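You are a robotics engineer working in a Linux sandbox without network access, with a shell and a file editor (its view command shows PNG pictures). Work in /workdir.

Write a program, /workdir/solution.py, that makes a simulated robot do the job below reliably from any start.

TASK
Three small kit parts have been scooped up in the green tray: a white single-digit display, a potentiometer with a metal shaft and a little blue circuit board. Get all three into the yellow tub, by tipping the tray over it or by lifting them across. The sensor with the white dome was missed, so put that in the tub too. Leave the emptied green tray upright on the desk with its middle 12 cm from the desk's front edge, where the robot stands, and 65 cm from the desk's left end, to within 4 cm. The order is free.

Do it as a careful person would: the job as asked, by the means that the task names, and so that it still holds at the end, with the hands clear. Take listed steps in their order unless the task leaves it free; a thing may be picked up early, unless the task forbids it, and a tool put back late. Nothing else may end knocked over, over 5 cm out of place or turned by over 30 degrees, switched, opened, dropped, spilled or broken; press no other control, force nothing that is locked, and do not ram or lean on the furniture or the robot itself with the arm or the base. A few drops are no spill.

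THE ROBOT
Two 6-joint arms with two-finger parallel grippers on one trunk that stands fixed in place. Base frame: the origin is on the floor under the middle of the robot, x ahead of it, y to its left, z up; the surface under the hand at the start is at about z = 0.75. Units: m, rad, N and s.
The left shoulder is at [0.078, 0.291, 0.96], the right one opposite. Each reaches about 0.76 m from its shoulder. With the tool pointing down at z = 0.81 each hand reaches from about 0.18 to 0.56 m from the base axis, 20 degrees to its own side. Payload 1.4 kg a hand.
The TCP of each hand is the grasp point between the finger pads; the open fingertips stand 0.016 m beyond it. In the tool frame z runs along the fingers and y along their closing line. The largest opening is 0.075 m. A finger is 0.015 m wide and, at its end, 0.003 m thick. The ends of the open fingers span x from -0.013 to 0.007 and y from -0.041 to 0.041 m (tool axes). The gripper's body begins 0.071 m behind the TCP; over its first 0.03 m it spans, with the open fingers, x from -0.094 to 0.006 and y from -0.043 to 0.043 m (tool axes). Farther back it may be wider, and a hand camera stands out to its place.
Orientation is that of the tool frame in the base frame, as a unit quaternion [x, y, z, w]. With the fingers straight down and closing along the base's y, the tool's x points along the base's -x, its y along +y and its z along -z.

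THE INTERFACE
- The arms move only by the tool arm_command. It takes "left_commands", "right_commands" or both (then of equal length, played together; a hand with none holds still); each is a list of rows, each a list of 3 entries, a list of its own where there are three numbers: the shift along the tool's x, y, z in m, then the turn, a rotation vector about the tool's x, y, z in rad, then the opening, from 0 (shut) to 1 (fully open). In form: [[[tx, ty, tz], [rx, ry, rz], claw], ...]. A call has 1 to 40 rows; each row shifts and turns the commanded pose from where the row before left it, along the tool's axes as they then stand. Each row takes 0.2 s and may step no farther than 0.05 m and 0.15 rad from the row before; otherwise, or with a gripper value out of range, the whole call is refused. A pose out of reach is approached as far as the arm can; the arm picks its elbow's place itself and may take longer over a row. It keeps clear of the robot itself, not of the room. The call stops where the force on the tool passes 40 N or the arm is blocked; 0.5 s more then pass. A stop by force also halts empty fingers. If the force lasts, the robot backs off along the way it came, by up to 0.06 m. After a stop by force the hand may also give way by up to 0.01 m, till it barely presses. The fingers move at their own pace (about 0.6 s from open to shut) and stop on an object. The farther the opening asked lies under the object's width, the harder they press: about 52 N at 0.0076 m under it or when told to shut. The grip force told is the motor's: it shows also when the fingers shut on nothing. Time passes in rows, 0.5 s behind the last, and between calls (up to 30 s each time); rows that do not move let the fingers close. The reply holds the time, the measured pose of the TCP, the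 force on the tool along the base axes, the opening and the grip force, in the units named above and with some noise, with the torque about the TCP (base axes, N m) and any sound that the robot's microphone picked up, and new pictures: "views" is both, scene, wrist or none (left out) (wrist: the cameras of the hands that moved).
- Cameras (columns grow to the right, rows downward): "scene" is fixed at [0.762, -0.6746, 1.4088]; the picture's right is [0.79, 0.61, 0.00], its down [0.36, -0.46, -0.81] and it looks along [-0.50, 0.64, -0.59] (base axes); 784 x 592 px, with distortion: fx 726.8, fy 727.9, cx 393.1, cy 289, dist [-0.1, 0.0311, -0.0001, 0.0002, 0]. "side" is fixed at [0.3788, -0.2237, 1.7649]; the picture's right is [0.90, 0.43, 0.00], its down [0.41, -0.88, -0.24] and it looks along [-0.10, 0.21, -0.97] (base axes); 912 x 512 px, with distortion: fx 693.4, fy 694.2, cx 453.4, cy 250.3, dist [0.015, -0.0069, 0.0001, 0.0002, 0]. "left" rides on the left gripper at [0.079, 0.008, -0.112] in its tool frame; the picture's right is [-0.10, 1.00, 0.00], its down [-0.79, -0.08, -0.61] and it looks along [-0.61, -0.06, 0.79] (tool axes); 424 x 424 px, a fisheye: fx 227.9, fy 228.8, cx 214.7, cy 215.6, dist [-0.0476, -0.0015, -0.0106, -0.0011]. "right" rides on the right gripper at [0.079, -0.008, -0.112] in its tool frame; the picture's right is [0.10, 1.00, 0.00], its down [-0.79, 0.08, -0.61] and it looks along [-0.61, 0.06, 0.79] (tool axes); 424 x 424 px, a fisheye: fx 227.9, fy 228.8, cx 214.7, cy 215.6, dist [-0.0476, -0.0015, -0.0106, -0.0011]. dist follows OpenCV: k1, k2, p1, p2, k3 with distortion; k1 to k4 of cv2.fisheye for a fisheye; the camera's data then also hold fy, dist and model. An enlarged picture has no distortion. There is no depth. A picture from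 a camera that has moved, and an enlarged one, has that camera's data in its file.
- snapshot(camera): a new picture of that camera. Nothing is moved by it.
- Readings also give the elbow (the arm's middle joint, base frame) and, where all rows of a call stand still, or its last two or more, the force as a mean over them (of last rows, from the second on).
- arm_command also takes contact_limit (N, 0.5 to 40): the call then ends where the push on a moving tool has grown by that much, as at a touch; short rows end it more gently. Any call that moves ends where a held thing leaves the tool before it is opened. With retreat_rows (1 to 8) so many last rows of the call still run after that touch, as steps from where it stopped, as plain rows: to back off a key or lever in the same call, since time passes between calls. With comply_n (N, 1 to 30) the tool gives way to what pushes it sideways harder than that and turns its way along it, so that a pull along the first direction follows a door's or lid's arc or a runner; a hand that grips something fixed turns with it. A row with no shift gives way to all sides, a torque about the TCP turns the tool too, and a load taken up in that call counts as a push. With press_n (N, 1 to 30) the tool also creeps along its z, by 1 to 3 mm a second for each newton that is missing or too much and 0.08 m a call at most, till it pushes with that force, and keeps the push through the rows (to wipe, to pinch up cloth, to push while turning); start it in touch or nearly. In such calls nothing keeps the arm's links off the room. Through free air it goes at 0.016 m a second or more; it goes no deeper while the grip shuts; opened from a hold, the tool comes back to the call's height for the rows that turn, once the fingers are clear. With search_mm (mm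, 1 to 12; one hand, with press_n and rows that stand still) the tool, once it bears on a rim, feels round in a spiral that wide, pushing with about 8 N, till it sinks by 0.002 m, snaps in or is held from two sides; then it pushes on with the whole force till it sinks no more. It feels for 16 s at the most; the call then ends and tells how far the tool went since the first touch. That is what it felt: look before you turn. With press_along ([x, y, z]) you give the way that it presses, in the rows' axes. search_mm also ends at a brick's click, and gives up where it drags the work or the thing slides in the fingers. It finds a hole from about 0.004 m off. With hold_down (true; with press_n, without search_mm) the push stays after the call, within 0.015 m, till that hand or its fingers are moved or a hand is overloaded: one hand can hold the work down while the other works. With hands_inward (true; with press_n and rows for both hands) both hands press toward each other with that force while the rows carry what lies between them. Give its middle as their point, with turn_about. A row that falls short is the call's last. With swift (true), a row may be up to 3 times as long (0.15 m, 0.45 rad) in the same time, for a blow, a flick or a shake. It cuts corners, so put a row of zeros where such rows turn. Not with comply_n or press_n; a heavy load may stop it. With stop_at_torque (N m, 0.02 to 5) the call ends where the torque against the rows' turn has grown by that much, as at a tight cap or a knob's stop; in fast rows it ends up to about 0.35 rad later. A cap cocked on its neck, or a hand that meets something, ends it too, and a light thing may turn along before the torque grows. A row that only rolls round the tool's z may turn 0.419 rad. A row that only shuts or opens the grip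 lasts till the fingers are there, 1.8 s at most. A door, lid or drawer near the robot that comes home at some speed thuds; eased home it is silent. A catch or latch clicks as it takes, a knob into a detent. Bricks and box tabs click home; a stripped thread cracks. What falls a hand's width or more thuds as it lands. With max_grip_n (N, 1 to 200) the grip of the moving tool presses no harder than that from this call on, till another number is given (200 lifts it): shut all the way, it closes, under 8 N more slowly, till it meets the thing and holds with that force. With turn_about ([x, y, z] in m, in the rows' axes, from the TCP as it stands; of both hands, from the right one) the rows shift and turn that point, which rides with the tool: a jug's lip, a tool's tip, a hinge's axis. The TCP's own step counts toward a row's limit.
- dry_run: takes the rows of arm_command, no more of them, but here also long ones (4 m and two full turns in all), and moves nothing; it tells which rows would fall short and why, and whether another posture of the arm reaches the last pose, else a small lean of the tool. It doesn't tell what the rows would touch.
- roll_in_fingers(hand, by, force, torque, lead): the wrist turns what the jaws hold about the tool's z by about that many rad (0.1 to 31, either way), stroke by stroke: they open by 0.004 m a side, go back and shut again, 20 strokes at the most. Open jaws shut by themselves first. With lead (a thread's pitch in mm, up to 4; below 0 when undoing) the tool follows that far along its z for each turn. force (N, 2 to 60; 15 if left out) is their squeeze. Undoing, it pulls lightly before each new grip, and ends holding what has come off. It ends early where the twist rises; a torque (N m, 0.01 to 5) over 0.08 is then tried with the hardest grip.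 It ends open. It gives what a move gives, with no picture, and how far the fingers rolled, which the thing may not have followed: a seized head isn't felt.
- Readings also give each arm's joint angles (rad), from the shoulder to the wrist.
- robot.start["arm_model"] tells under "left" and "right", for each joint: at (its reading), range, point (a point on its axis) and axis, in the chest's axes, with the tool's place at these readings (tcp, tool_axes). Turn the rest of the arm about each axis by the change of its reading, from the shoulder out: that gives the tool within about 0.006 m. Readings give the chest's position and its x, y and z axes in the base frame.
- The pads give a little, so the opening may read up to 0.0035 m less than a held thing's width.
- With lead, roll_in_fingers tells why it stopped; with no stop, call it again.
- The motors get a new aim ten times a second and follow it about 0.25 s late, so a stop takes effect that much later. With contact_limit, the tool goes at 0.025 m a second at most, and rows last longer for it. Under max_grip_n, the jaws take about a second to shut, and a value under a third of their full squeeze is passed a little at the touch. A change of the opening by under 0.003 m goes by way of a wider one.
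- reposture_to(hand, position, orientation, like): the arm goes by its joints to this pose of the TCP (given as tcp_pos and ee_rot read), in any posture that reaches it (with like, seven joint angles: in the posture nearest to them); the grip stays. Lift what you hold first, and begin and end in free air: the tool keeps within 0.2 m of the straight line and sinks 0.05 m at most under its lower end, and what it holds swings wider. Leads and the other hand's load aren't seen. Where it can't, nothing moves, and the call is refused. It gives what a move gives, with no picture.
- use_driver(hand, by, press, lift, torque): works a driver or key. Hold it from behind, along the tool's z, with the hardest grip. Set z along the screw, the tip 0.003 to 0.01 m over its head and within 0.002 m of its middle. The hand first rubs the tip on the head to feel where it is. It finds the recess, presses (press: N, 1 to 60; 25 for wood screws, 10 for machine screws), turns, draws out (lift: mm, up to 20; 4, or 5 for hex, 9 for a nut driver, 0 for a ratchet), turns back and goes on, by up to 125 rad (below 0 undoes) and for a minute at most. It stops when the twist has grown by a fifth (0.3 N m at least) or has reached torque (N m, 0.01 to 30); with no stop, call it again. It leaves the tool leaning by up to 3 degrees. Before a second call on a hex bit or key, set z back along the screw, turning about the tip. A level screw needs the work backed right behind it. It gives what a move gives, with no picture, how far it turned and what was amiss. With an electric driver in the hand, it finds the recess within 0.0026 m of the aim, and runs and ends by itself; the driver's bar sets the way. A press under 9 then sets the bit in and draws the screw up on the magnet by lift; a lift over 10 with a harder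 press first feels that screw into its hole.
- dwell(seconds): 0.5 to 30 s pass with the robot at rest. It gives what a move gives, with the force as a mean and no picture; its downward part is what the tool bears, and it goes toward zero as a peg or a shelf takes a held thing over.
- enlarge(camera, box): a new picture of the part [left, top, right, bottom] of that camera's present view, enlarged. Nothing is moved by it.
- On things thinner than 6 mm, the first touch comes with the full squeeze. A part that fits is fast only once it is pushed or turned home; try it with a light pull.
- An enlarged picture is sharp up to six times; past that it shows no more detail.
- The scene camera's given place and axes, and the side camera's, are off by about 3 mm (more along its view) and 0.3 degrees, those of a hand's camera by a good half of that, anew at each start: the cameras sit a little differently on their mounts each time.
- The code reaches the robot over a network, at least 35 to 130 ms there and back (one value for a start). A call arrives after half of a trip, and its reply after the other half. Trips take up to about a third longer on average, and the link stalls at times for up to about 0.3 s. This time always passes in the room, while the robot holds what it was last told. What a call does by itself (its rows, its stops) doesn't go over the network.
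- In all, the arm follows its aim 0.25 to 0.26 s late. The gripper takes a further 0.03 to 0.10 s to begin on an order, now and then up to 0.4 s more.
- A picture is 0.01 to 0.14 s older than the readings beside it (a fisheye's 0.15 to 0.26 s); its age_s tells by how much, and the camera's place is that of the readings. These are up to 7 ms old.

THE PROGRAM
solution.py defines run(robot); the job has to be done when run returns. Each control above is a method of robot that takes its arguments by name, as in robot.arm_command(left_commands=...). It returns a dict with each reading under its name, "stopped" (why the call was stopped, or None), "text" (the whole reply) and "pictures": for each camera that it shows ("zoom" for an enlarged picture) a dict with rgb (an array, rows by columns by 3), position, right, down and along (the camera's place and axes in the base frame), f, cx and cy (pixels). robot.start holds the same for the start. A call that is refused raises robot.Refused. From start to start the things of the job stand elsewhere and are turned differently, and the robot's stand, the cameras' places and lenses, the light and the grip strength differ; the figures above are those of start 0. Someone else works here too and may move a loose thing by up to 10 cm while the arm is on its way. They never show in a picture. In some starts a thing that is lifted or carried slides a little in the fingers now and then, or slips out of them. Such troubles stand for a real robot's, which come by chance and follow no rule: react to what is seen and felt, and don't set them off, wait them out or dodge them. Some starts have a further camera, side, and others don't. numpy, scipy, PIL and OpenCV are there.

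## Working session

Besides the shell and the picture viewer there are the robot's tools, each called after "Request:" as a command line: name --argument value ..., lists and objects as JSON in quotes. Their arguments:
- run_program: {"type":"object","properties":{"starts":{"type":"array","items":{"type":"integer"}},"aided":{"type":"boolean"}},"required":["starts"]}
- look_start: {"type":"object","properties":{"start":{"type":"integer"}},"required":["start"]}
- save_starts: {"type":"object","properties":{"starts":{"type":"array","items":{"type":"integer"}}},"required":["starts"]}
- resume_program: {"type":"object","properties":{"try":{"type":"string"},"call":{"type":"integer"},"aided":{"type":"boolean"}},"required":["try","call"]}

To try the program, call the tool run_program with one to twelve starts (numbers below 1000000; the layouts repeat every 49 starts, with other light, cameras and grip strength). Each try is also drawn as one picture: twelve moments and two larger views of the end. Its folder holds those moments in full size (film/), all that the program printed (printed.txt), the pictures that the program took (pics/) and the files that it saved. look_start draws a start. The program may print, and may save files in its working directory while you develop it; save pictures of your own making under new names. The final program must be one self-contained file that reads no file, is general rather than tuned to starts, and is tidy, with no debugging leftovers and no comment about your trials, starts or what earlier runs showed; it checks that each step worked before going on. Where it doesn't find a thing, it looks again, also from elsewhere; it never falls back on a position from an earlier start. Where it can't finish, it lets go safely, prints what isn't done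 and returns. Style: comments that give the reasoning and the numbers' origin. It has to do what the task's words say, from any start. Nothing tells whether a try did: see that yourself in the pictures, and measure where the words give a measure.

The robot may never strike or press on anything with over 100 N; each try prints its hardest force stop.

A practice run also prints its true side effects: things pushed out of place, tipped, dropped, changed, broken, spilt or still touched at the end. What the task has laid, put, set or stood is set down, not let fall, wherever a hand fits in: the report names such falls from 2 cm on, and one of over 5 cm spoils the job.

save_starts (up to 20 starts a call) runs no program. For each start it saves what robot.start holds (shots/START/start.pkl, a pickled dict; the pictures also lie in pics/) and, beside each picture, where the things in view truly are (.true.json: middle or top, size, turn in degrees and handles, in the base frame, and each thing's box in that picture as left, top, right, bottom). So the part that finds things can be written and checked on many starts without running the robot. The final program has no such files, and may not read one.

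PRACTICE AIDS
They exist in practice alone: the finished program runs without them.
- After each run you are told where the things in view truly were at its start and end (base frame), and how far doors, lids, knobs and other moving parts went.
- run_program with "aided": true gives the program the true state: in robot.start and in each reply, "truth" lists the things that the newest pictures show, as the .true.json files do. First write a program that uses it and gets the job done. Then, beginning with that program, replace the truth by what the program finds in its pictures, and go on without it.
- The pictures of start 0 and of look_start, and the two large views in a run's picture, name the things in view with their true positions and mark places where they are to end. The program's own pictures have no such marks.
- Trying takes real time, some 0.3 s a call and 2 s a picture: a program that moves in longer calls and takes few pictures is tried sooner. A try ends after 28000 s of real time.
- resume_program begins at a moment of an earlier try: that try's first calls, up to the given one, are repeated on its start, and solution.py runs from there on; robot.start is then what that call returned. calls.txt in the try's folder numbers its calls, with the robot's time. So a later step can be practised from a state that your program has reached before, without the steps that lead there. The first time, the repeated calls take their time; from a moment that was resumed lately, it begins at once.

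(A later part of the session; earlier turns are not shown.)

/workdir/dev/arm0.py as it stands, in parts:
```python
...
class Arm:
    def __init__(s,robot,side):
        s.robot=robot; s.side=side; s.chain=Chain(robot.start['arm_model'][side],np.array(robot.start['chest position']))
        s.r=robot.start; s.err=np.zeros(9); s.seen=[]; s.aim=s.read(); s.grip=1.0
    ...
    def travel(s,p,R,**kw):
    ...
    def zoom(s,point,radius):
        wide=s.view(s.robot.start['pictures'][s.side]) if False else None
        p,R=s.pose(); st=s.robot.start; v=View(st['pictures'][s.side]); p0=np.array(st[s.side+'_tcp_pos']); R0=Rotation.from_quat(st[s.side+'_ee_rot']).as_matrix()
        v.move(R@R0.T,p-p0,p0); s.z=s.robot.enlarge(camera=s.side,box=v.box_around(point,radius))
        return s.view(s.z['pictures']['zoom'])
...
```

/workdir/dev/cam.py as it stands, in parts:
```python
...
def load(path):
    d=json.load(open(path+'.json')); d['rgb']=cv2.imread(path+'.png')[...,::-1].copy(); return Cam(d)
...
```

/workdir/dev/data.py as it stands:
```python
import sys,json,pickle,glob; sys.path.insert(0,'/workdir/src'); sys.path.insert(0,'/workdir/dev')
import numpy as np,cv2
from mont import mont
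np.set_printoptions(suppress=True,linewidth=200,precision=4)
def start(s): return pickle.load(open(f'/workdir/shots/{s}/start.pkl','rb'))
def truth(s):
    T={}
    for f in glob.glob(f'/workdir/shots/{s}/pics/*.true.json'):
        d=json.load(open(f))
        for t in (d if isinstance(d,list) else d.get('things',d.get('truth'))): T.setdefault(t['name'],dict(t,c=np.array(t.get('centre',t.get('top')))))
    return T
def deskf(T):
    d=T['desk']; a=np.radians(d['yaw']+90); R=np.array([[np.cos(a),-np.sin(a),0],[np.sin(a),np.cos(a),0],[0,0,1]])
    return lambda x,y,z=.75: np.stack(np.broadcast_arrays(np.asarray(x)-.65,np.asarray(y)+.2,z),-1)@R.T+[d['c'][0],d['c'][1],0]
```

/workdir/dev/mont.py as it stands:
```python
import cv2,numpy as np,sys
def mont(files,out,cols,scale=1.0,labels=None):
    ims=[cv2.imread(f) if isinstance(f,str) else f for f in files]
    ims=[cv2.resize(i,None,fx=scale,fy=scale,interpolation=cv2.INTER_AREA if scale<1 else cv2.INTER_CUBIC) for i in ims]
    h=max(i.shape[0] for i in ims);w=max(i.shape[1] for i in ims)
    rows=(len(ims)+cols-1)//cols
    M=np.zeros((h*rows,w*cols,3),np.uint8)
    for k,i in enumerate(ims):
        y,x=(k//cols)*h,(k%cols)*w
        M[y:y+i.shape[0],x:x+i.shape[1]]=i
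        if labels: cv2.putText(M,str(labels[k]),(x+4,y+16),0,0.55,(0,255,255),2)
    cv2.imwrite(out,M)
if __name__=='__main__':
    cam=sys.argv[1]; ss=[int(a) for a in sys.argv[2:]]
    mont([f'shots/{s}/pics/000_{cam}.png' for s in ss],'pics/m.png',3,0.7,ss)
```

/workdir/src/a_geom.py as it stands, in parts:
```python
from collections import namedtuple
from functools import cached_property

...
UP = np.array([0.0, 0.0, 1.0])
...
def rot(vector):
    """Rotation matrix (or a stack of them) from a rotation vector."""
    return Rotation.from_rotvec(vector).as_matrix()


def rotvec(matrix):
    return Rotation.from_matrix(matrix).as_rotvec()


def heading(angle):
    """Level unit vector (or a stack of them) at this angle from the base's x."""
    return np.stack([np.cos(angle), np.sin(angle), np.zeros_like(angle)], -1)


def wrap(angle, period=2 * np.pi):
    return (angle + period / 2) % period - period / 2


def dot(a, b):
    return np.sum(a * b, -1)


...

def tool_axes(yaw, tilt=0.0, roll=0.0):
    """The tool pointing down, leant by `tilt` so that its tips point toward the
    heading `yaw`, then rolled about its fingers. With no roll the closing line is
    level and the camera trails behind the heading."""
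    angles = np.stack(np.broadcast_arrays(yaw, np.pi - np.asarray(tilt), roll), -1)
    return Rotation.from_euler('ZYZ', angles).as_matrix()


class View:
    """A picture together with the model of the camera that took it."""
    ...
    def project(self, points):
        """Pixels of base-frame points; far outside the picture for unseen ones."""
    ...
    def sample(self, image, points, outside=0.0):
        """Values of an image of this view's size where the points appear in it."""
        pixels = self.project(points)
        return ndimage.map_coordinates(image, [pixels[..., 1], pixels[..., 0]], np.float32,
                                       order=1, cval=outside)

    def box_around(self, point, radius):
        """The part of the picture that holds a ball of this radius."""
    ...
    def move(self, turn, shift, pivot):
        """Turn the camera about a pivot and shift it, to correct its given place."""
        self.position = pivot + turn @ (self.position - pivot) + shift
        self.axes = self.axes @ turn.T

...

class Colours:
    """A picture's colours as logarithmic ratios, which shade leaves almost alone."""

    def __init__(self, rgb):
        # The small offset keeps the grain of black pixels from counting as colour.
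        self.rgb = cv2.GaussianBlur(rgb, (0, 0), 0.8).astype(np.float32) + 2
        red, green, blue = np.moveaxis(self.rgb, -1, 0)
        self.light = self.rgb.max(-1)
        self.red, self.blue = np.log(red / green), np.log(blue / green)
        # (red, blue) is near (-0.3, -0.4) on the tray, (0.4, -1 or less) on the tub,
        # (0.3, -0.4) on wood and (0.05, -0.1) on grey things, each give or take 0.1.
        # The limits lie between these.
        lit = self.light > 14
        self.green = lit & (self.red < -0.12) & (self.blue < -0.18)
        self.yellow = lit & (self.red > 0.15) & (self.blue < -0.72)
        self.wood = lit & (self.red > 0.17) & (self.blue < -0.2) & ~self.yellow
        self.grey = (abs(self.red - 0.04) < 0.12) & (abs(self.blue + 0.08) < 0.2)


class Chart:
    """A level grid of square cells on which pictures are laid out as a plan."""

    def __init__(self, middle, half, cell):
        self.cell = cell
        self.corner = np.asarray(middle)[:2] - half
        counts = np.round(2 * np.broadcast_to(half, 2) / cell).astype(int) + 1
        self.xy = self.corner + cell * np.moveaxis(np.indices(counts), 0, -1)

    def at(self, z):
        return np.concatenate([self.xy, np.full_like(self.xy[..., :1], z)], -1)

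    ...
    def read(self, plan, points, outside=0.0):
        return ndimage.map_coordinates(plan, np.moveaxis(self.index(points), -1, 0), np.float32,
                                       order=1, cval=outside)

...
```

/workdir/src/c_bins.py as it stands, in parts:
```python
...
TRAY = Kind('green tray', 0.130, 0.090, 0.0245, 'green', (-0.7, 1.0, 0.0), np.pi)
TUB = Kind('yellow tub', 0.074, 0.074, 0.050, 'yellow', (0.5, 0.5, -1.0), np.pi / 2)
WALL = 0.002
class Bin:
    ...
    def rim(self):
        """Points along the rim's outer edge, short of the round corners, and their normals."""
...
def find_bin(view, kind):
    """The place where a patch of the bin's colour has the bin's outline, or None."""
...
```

```bash
cd /workdir; df -h . | tail -1; cat > src/b_arm.py <<'E'
from a_geom import *


# ---------------------------------------------------------------- arms

class Trouble(Exception):
    """A step did not work; the job looks again and tries anew."""


class Chain:
    """One arm's kinematics in closed form, from the model that the robot gives.

    The joints are a swivel, three parallel ones (shoulder, elbow, wrist pitch), the
    wrist's yaw and the tool's roll; the third of the seven readings never changes.
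    """

    JOINTS = [0, 1, 3, 4, 5, 6]

    def __init__(self, model, chest):
        self.at = np.array(model['at'])[self.JOINTS]
        self.low, self.high = np.array(model['range'])[self.JOINTS].T
        self.points = np.array(model['point'])[self.JOINTS] + chest
        self.axes = np.array(model['axis'])[self.JOINTS]
        self.axes /= np.linalg.norm(self.axes, axis=1, keepdims=True)
        self.tcp = np.array(model['tcp']) + chest
        self.tool = Rotation.from_matrix(np.transpose(model['tool_axes'])).as_matrix()
        self.base, self.shoulder, elbow, pitch, yaw, roll = self.points
        along = self.tool[:, 2]
        wrist = roll + along * dot(yaw - roll, along)
        self.wrist_to_tcp = (self.tcp - wrist) @ self.tool
        self.upper, self.fore, self.neck = np.linalg.norm(
            [elbow - self.shoulder, pitch - elbow, wrist - pitch], axis=1)
        self.zero = self._angles(self.tcp, self.tool)[0]
        side = np.cross(UP, heading(self.zero[0]))
        natural = [UP, side, side, side, np.cross(wrist - pitch, side), along]
        self.signs = np.sign(dot(self.axes, np.array(natural)))

    def _angles(self, place, axes):
        wrist = place - axes @ self.wrist_to_tcp - self.base
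        swivel = np.arctan2(wrist[..., 1], wrist[..., 0])
        outward, along = heading(swivel), axes[..., 2]
        side = np.cross(UP, outward)
        pitch = np.arctan2(dot(along, outward), along[..., 2]) % (2 * np.pi)
        neck = outward * np.sin(pitch)[..., None] + UP * np.cos(pitch)[..., None]
        joint, shoulder = wrist - self.neck * neck, self.shoulder - self.base
        out = dot(joint, outward) - np.hypot(*shoulder[:2])
        up = joint[..., 2] - shoulder[2]
        span = np.hypot(out, up)
        cosine = (span ** 2 - self.upper ** 2 - self.fore ** 2) / (2 * self.upper * self.fore)
        bend = np.arccos(np.clip(cosine, -1, 1))
        lean = np.arctan2(out, up) - np.arctan2(self.fore * np.sin(bend),
                                                self.upper + self.fore * np.cos(bend))
        across = np.cross(side, neck)
        yaw = np.arcsin(np.clip(dot(along, side), -1, 1))
        roll = np.arctan2(dot(np.cross(across, axes[..., 0]), along), dot(across, axes[..., 0]))
        angles = np.stack([swivel, lean, bend, pitch - lean - bend, yaw, roll], -1)
        return angles, self.upper + self.fore - span

    def inverse(self, place, axes):
        """Joint angles for tool poses, and how far the arm could still stretch there."""
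        angles, slack = self._angles(place, axes)
        middle = (self.low + self.high) / 2
        return middle + wrap(self.at + self.signs * (angles - self.zero) - middle), slack

    def forward(self, joints):
        place, axes = self.tcp, self.tool
        for index in reversed(range(6)):
            turn = rot(np.multiply.outer(joints[..., index] - self.at[index], self.axes[index]))
            place = self.points[index] + dot(turn, (place - self.points[index])[..., None, :])
            axes = turn @ axes
        return place, axes


class Arm:
    """Moves one hand in true coordinates, in spite of friction and of wrong readings."""

    FULL_OPENING = 0.075
    # Friction holds each joint this far (rad) behind its aim, as aims and readings show.
    FRICTION = np.array([0.003, 0.011, 0.005, 0.005, 0.0045, 0.0045])
    # The readings err by an offset in each joint and a shift of the whole arm. These are
    # the likely sizes, which make up the 2 to 6 degrees that a hand is said to be off.
    LIKELY_ERROR = np.r_[np.radians([1.2, 1.2, 1.2, 3.5, 3.5, 4.0]), 0.010, 0.010, 0.010]

    def __init__(self, robot, side):
        self.robot, self.side = robot, side
        self.outward = 1 if side == 'left' else -1
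        self.reading = robot.start
        self.chain = Chain(robot.start['arm_model'][side], robot.start['chest position'])
        self.error, self.sightings = np.zeros(9), []
        self.aim = self.joints
        self.bias, self.sense = np.zeros(6), np.zeros(6)
        self.opening = self.width
        self.eye = View(robot.start['pictures'][side])
        place, axes = self.read_pose
        self.eye.move(axes.T, -place, place)

    @property
    def read_pose(self):
        return (np.array(self.reading[f'{self.side}_tcp_pos']),
                Rotation.from_quat(self.reading[f'{self.side}_ee_rot']).as_matrix())

    @property
    def joints(self):
        return np.array(self.reading[f'{self.side}_joint angles'])[Chain.JOINTS]

    @property
    def width(self):
        return self.reading[f'{self.side}_width']

    @property
    def pose(self):
        """Where the tool truly is, as far as the error has been learnt."""
        place, axes = self.read_pose
        turn, shift = self._correction(self.joints, self.error)
        return place + shift, turn @ axes

    def bearing(self, point):
        return np.arctan2(point[1] - self.chain.base[1], point[0] - self.chain.base[0])

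    def _correction(self, joints, error):
        (read_place, place), (read_axes, axes) = self.chain.forward(
            np.array([joints, joints + error[:6]]))
        return axes @ read_axes.T, place + error[6:] - read_place

    def learn(self, turn, shift, doubt):
        """Take in that the tool truly lies turned and shifted by this much from `pose`."""
        known_turn, known_shift = self._correction(self.joints, self.error)
        self.sightings.append((self.joints, turn @ known_turn, known_shift + shift, doubt))

        def misfit(error):
            parts = [error / self.LIKELY_ERROR]
            for joints, seen_turn, seen_shift, sigma in self.sightings:
                model_turn, model_shift = self._correction(joints, error)
                parts.append(np.r_[rotvec(model_turn @ seen_turn.T),
                                   model_shift - seen_shift] / sigma)
            return np.concatenate(parts)

        self.error = least_squares(misfit, self.error, x_scale=self.LIKELY_ERROR, max_nfev=3).x

    def solve(self, place, axes, spare=1.0):
        """Joint readings for true poses, and whether they leave room for corrections."""
        joints, slack = self.chain.inverse(place - self.error[6:], axes)
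        joints = joints - self.error[:6]
        room = np.minimum(joints - self.chain.low, self.chain.high - joints).min(-1)
        return joints, (slack > 0.002 * spare) & (room > 0.07 * spare)

    def poses(self, joints):
        place, axes = self.chain.forward(joints + self.error[:6])
        return place + self.error[6:], axes

    def _send(self, aims, **options):
        """Command these joint angles, one row each."""
        limits = self.chain.low + 0.01, self.chain.high - 0.01
        aims = np.clip(aims, *limits)
        for first in range(0, len(aims), 40):
            places, axes = self.chain.forward(np.vstack([self.aim, aims[first:first + 40]]))
            rows = [[((places[k + 1] - places[k]) @ axes[k]).tolist(),
                     rotvec(axes[k].T @ axes[k + 1]).tolist(),
                     min(self.opening / self.FULL_OPENING, 1.0)] for k in range(len(places) - 1)]
            self.reading = self.robot.arm_command(**{f'{self.side}_commands': rows}, **options)
            self.aim = aims[first + len(rows) - 1]
            fell_short = any('out of reach' in key for key in self.reading)
            if self.reading['stopped'] or fell_short:
                # The robot has dropped the rest of its aim, so start afresh from the reading.
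                self.aim, self.bias, self.sense = self.joints, np.zeros(6), np.zeros(6)
            if self.reading['stopped']:
                raise Trouble(f"the {self.side} arm was stopped: {self.reading['stopped']}")

    def follow(self, path, speed=0.18):
        """Go along a path of joint angles, gently at both ends, leading each joint by
        its friction. `speed` is the top speed in m/s; 1 rad of turning counts as 0.3 m."""
        places, axes = self.chain.forward(path)
        turns = np.linalg.norm(rotvec(np.swapaxes(axes[:-1], 1, 2) @ axes[1:]), axis=1)
        steps = np.maximum(np.linalg.norm(np.diff(places, axis=0), axis=1), 0.3 * turns)
        covered = np.r_[0, np.cumsum(steps + 1e-9)]
        marks = [0.0]
        while marks[-1] < covered[-1]:
            to_end = min(marks[-1], covered[-1] - marks[-1])
            marks.append(marks[-1] + min(0.2 * speed, 0.003 + 0.6 * to_end))
        targets = np.stack([np.interp(marks, covered, column) for column in path.T], -1)
        aims = [self.aim]
        for change, target in zip(np.diff(targets, axis=0), targets[1:]):
            self.sense = np.clip(self.sense + change / 0.002, -1, 1)
            aims += self._steps(aims[-1], target + self.bias + self.sense * self.FRICTION)
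        self._send(aims[1:])

    def _steps(self, first, last):
        """Rows from one aim to the next, within a row's limits of 0.05 m and 0.15 rad."""
        places, axes = self.chain.forward(np.array([first, last]))
        size = max(np.linalg.norm(places[1] - places[0]) / 0.045,
                   np.linalg.norm(rotvec(axes[0].T @ axes[1])) / 0.135)
        return list(np.linspace(first, last, int(size) + 2)[1:])

    def straight(self, place, axes, start=None):
        """Joint angles along the straight way to a pose, or None where it is out of reach."""
        first_place, first_axes = start or self.poses(self.joints)
        turn = rotvec(first_axes.T @ axes)
        length = max(np.linalg.norm(place - first_place), 0.3 * np.linalg.norm(turn))
        shares = np.linspace(0, 1, int(length / 0.006) + 2)[:, None]
        path, reached = self.solve(first_place + shares * (place - first_place),
                                   first_axes @ rot(shares * turn), spare=0.1)
        smooth = abs(np.diff(path, axis=0)).max() < 0.3
        return path if reached[1:].all() and smooth else None

    def glide(self, place, axes, speed=0.06):
        path = self.straight(place, axes)
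        if path is None:
            end, reached = self.solve(place, axes, spare=0.1)
            if not reached:
                raise Trouble(f'the {self.side} hand cannot reach its aim')
            path = np.linspace(self.joints, end, 20)
        self.follow(path, speed)

    def settle(self, place, axes, within=0.0015, tries=4):
        """Work off what friction and sag have left; tells how far off the tool still is."""
        target = self.solve(place, axes)[0]
        for _ in range(tries):
            if np.linalg.norm(self.pose[0] - place) < within:
                break
            missing = target - self.joints
            # A joint that must turn back first has to cross its band of friction.
            sense = np.where(abs(missing) > 0.0015, 0.7 * np.sign(missing), self.sense)
            sense = np.where(sense * self.sense > 0, self.sense, sense)
            self.bias = np.clip(self.bias + 0.7 * missing * (sense == self.sense), -0.03, 0.03)
            self.sense = sense
            self._send(self._steps(self.aim, target + self.bias + sense * self.FRICTION))
        return np.linalg.norm(self.pose[0] - place)

    def fingers(self, opening, **options):
        """Open or shut; five rows of 0.2 s cover the jaws' delay and their travel."""
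        self.opening = opening
        self._send([self.aim] * 5, **options)
        return self.width

    def camera(self, place, axes):
        """The hand camera's model for a pose of the tool."""
        view = copy(self.eye)
        view.move(axes, place, np.zeros(3))
        return view

    def look(self, point=None, radius=None):
        """A picture from the hand: the whole view, or enlarged round a point."""
        box = None if point is None else self.camera(*self.pose).box_around(point, radius)
        if box:
            self.reading = self.robot.enlarge(camera=self.side, box=box)
        else:
            self.reading = self.robot.snapshot(camera=self.side)
        view = View(self.reading['pictures']['zoom' if box else self.side])
        view.move(*self._correction(self.joints, self.error), self.read_pose[0])
        return view
E
sed -i 's/^from functools import cached_property/from copy import copy\nfrom functools import cached_property/' src/a_geom.py
python3 - <<'E'
import json,glob
print(sorted(glob.glob('/workdir/runs/008_start14/pics/*'))[:12])
print(open('/workdir/runs/008_start14/pics/004_zoom.json').read())
print(open('/workdir/runs/008_start14/calls.txt').read()[:1200])
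E
grep -n "zoom\|enlarge\|keys" /workdir/runs/004_start0/printed.txt | cut -c1-400 | head
```

```text
/dev/vda        252G  2.0G   80G   3% /
['/workdir/runs/008_start14/pics/000_left.json', '/workdir/runs/008_start14/pics/000_left.png', '/workdir/runs/008_start14/pics/000_right.json', '/workdir/runs/008_start14/pics/000_right.png', '/workdir/runs/008_start14/pics/000_scene.json', '/workdir/runs/008_start14/pics/000_scene.png', '/workdir/runs/008_start14/pics/000_side.json', '/workdir/runs/008_start14/pics/000_side.png', '/workdir/runs/008_start14/pics/004_zoom.json', '/workdir/runs/008_start14/pics/004_zoom.png', '/workdir/runs/008_start14/pics/005_right.json', '/workdir/runs/008_start14/pics/005_right.png']
{"position": [0.1176, -0.3415, 0.9181], "right": [-0.2778, 0.9314, -0.235], "down": [0.1757, 0.2898, 0.9409], "along": [0.9445, 0.2202, -0.2441], "f": 789.9, "cx": -1.6, "cy": 261.1, "age_s": 0.174}
1 0.8 s arm_command
2 1.5 s arm_command
3 2.3 s arm_command
4 2.4 s enlarge
5 3.6 s arm_command
6 3.6 s enlarge
7 4.4 s arm_command
8 4.5 s enlarge
9 4.5 s enlarge
10 4.6 s enlarge
11 8.7 s arm_command
12 8.8 s enlarge
13 9.5 s arm_command
14 10.3 s arm_command
15 11.0 s arm_command
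16 11.8 s arm_command
17 12.5 s arm_command
18 13.3 s arm_command
19 14.0 s arm_command
20 15.0 s arm_command
21 15.1 s enlarge
22 16.2 s arm_command
23 17.0 s arm_command
24 17.7 s arm_command
25 18.5 s arm_command
26 18.5 s enlarge
27 18.6 s enlarge
28 18.7 s enlarge
29 21.4 s arm_command
30 21.5 s enlarge
31 23.0 s arm_command
32 23.1 s enlarge
33 23.1 s enlarge
34 23.2 s enlarge
35 26.8 s arm_command
36 27.9 s arm_command
37 28.7 s arm_command
38 28.7 s enlarge
39 30.5 s arm_command
40 31.2 s arm_command
41 31.3 s enlarge
42 31.3 s enlarge
43 32.7 s arm_command
44 34.1 s arm_command
45 34.1 s enlarge

16:3.79 times; it has an f, cx and cy of its own dict_keys(['stopped', 'text', '3.79 times; it has an f, cx and cy of its own', 'truth', 'pictures'])
37:chest axes: [[1.0, 0.0, 0.0], [0.0, 1.0, 0.0], [0.0, 0.0, 1.0]] dict_keys(['stopped', 'text', 'time', 'left_tcp_pos', 'left_ee_rot', 'left_contact_force', 'left_ft_torque', 'left_width', 'left_gripper_force', 'left_joint angles', 'left_elbow', 'right_tcp_pos', 'right_ee_rot', 'right_contact_force', 'right_ft_torque', 'right_width', 'right_gripper_force', 'right_joint angles', 'right_elbow', "le
```

```bash
cd /workdir; python3 - <<'E'
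s=open('src/b_arm.py').read()
old=s[s.index("        box = None if point is None else self.camera"):s.index("        view.move(*self._correction(self.joints, self.error), self.read_pose[0])")]
new='''        # A picture is up to 0.26 s old, so the arm first rests for longer than that.
        self.reading = self.robot.dwell(seconds=0.5)
        box = None if point is None else self.camera(*self.pose).box_around(point, radius)
        view = take_picture(self.robot, self.side, box)
'''
s=s.replace(old,new)
open('src/b_arm.py','w').write(s)
s=open('src/a_geom.py').read()
s=s.replace('''class Colours:''','''def take_picture(robot, camera, box=None):
    if box:
        return View(robot.enlarge(camera=camera, box=box)['pictures']['zoom'])
    return View(robot.snapshot(camera=camera)['pictures'][camera])


class Colours:''')
open('src/a_geom.py','w').write(s)
s=open('src/c_bins.py').read()
s+='''

def fit_rim(view, guess, level):
    """Fit the rim to the picture's ridges. Gives the turn about its middle, the shift and
    the share of the rim that was found. `level` is for a camera whose tilt is known."""
    ridge = ndimage.gaussian_filter(view.rgb @ np.float32(guess.kind.ridge), 0.7)
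    points, normals = guess.rim()
    arms = points - guess.middle
    leeway = np.array([0.01, 0.01, 0.1, 0.02, 0.02, 0.0005] if level
                      else [0.1, 0.1, 0.1, 0.02, 0.02, 0.02])

    def moved(motion, offsets):
        return guess.middle + motion[3:] + offsets @ rot(motion[:3]).T

    def refine(motion, reach):
        across = np.linspace(-reach, reach, 61)

        def step_at(depth):
            inner, outer = (view.sample(ridge, moved(motion, arms[:, None] + normals[:, None]
                                                     * (across[:, None] - depth + side)), np.nan)
                            for side in (-0.0004, 0.0004))
            return inner - outer

        # The rim's top is a stripe that is brighter than what lies on either side of it.
        rise, fall = step_at(0.0), -step_at(WALL)
        strength = np.nan_to_num(np.minimum(rise, fall) + 0.3 * (rise + fall))
        peak = strength.argmax(1)
        found = (strength.max(1) > 2) & (peak > 0) & (peak < len(across) - 1)
        if found.sum() < 20:
            return motion, 0.0
        on_rim = arms[found] + normals[found] * across[peak[found], None]
        seen = view.project(moved(motion, on_rim))
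        along = view.project(moved(motion, on_rim + 0.001 * np.cross(normals[found], UP))) - seen
        square = along[:, ::-1] * [1, -1] / (np.linalg.norm(along, axis=1, keepdims=True) + 1e-9)
        pixel = np.linalg.norm(guess.middle - view.position) / view.focal[0]

        def misfit(trial):
            off = dot(view.project(moved(trial, arms[found])) - seen, square) * pixel
            return np.r_[off, 0.0001 * trial / leeway]

        fit = least_squares(misfit, motion, loss='cauchy', f_scale=max(0.0001, reach / 15),
                            x_scale=leeway, max_nfev=6)
        return fit.x, np.sum(abs(fit.fun[:-6]) < 0.00025) / len(points)

    tilts = [(0, 0)] if level else [(0, 0), (1, 0), (-1, 0), (0, 1), (0, -1)]
    best_motion, best_share = np.zeros(6), 0.0
    for tilt in tilts:
        motion = np.r_[0.08 * np.array(tilt), np.zeros(4)]
        for reach in (0.010, 0.006, 0.003, 0.0015, 0.001):
            motion, share = refine(motion, reach)
        if share > best_share:
            best_motion, best_share = motion, share
        if share > 0.8:
            break
    return best_motion[:3], best_motion[3:], best_share
'''
open('src/c_bins.py','w').write(s)
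E
cat > dev/t12.py <<'E'
from data import *
from c_bins import *
import time,os
for run in sorted(glob.glob('/workdir/runs/00[5678]*')):
  for f in sorted(glob.glob(run+'/pics/*zoom.json'))[:14]:
    d=json.load(open(f)); d['rgb']=cv2.imread(f[:-4]+'png')[...,::-1].copy(); v=View(d)
    for k in(TRAY,TUB):
        if getattr(v.colours,k.colour).mean()<.08: continue
        t=time.time(); b=find_bin(v,k); t1=time.time()
        if b is None: print(f[14:],k.name,None); continue
        r,s,q=fit_rim(v,b,v.position[2]>1.25)
        print(f[14:],k.name,round(v.position[2],2),'%.2f'%b.score,np.degrees(r).round(1),(s*1000).round(1),'%.2f'%q,'%.1f %.1f'%(t1-t,time.time()-t1))
E
cd dev; python3 t12.py
```

```text
005_start0/pics/005_zoom.json green tray 1.08 0.88 [ 1.4 -0.4 -0.2] [-2.8 -1.7  3. ] 0.91 0.7 0.1
005_start0/pics/008_zoom.json green tray 1.0 0.87 [ 1.2 -0.4 -0.2] [-2.6 -1.2  3.1] 0.84 0.5 0.0
005_start0/pics/010_zoom.json green tray 0.94 0.87 [ 0.9 -0.5 -0.3] [-1.6 -2.1  3.2] 0.76 0.5 0.2
005_start0/pics/012_zoom.json green tray 0.97 0.85 [ 1.3 -0.3 -0.3] [-6.6 -0.5  2.5] 0.98 0.5 0.0
005_start0/pics/014_zoom.json green tray 0.98 0.85 [ 1.4 -0.2  0. ] [-0.8 -1.3  1.3] 0.89 0.5 0.0
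005_start0/pics/019_zoom.json green tray 0.97 0.87 [ 1.2 -0.3 -0.2] [-2.7 -1.1  3.5] 0.87 0.5 0.0
005_start0/pics/021_zoom.json green tray 0.97 0.88 [1.  0.2 0.1] [-1.6 -3.2  2.7] 0.96 0.5 0.0
005_start0/pics/024_zoom.json green tray 0.98 0.87 [ 1.7 -0.5 -0.3] [-1.5 -0.2  4.4] 0.94 0.5 0.0
005_start0/pics/026_zoom.json green tray 0.97 0.86 [ 1.5 -1.  -0.1] [-0.6  0.2  4.3] 0.88 0.6 0.1
005_start0/pics/029_zoom.json green tray 0.97 0.87 [ 0.9 -0.3 -0. ] [-2.3 -1.2  3.7] 0.90 0.6 0.0
005_start0/pics/036_zoom.json green tray 0.98 0.87 [ 1.7 -0.6 -0.2] [-1.9 -1.4  4. ] 0.94 0.5 0.0
005_start7/pics/005_zoom.json green tray 1.09 0.76 [-2.3  4.1 -1.2] [-3.2 -1.1 -8.8] 0.98 0.4 0.1
005_start7/pics/008_zoom.json green tray 1.01 0.72 [-2.5  4.1 -1.3] [-1.7 -0.9 -9. ] 0.97 0.5 0.0
005_start7/pics/010_zoom.json green tray 0.95 0.68 [-2.4  4.1 -1.3] [ 3.6  0.6 -9. ] 0.98 0.5 0.1
005_start7/pics/012_zoom.json green tray 0.98 0.68 [-2.1  4.4 -1.4] [  6.4   0.6 -13.8] 0.95 0.5 0.1
005_start7/pics/014_zoom.json green tray 0.99 0.47 [-3.   3.6 -4.3] [-0.3 -1.8 -5.5] 0.81 0.5 0.0
005_start7/pics/017_zoom.json green tray 0.99 0.53 [-1.8  4.5  1.6] [  1.3   3.4 -10.3] 0.88 0.5 0.0
005_start7/pics/019_zoom.json green tray 0.98 0.71 [-2.5  4.  -1.2] [ 1.1  0.1 -8.1] 0.96 0.5 0.0
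005_start7/pics/021_zoom.json green tray 0.98 0.56 [-2.8  3.6  1.9] [ 2.2  3.2 -8.3] 0.88 0.4 0.0
005_start7/pics/024_zoom.json green tray 0.99 0.58 [-2.   4.1 -1.5] [  0.9  -1.4 -10.2] 0.90 0.5 0.0
005_start7/pics/026_zoom.json green tray 0.98 0.69 [-1.5  4.2  1.7] [ -0.1  -3.9 -12.9] 0.90 0.5 0.1
005_start7/pics/029_zoom.json green tray 0.98 0.70 [-2.3  4.1 -1.1] [-0.2 -0.6 -8.3] 0.93 0.6 0.1
005_start7/pics/031_zoom.json green tray 0.94 0.58 [-3.   4.6 -0.6] [  6.3  -2.8 -15.2] 0.97 0.4 0.1
005_start7/pics/036_zoom.json green tray 0.99 0.58 [-2.2  4.2 -1.5] [ 1.4 -0.2 -9.8] 0.91 0.5 0.0
007_start0/pics/002_zoom.json green tray 0.98 0.87 [ 1.5 -0.5 -0.3] [-2.8 -0.6  4.1] 0.98 0.6 0.1
007_start0/pics/004_zoom.json yellow tub 1.0 0.93 [-1.  -1.7  0.3] [ 0.6 -0.1  0.9] 0.79 0.3 0.2
007_start0/pics/007_zoom.json green tray 0.98 0.87 [ 1.5 -0.4 -0. ] [-2.4 -0.1  4.6] 0.97 0.7 0.1
007_start0/pics/009_zoom.json green tray 0.91 0.76 [ 3.1 -0.4 -2.7] [-7.3 -2.6  3.7] 0.64 0.7 0.3
007_start0/pics/020_zoom.json green tray None
007_start0/pics/021_zoom.json green tray None
007_start0/pics/024_zoom.json green tray None
007_start0/pics/026_zoom.json green tray 0.91 0.50 [ 3.  -0.9 -2.5] [-12.4  -1.3   3.8] 0.43 0.5 0.2
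007_start0/pics/028_zoom.json yellow tub 0.93 0.74 [ 2.3 -2.   0.8] [ 0.1 -3.9  5. ] 0.76 0.3 0.2
007_start0/pics/039_zoom.json yellow tub 0.93 0.80 [-0.  -0.7 -0.6] [ 0.8 -4.3  2.3] 0.68 0.4 0.2
007_start0/pics/041_zoom.json green tray 0.91 0.80 [ 2.9 -0.4 -2.3] [-9.6 -1.7  3.7] 0.69 0.7 0.2
007_start0/pics/052_zoom.json green tray None
007_start0/pics/053_zoom.json green tray None
008_start14/pics/004_zoom.json green tray 0.92 0.48 [-0.6  1.3 -0. ] [ 15.4  12.2 -10.3] 0.85 1.3 0.2
008_start8/pics/005_zoom.json yellow tub 1.0 0.94 [ 1.3  2.6 -1.3] [-1.5 -1.7  1.2] 0.99 0.4 0.0
008_start8/pics/007_zoom.json green tray 0.9 0.77 [2.5 1.3 1.2] [ -4.9 -10.3   3.7] 1.00 1.3 0.1
```

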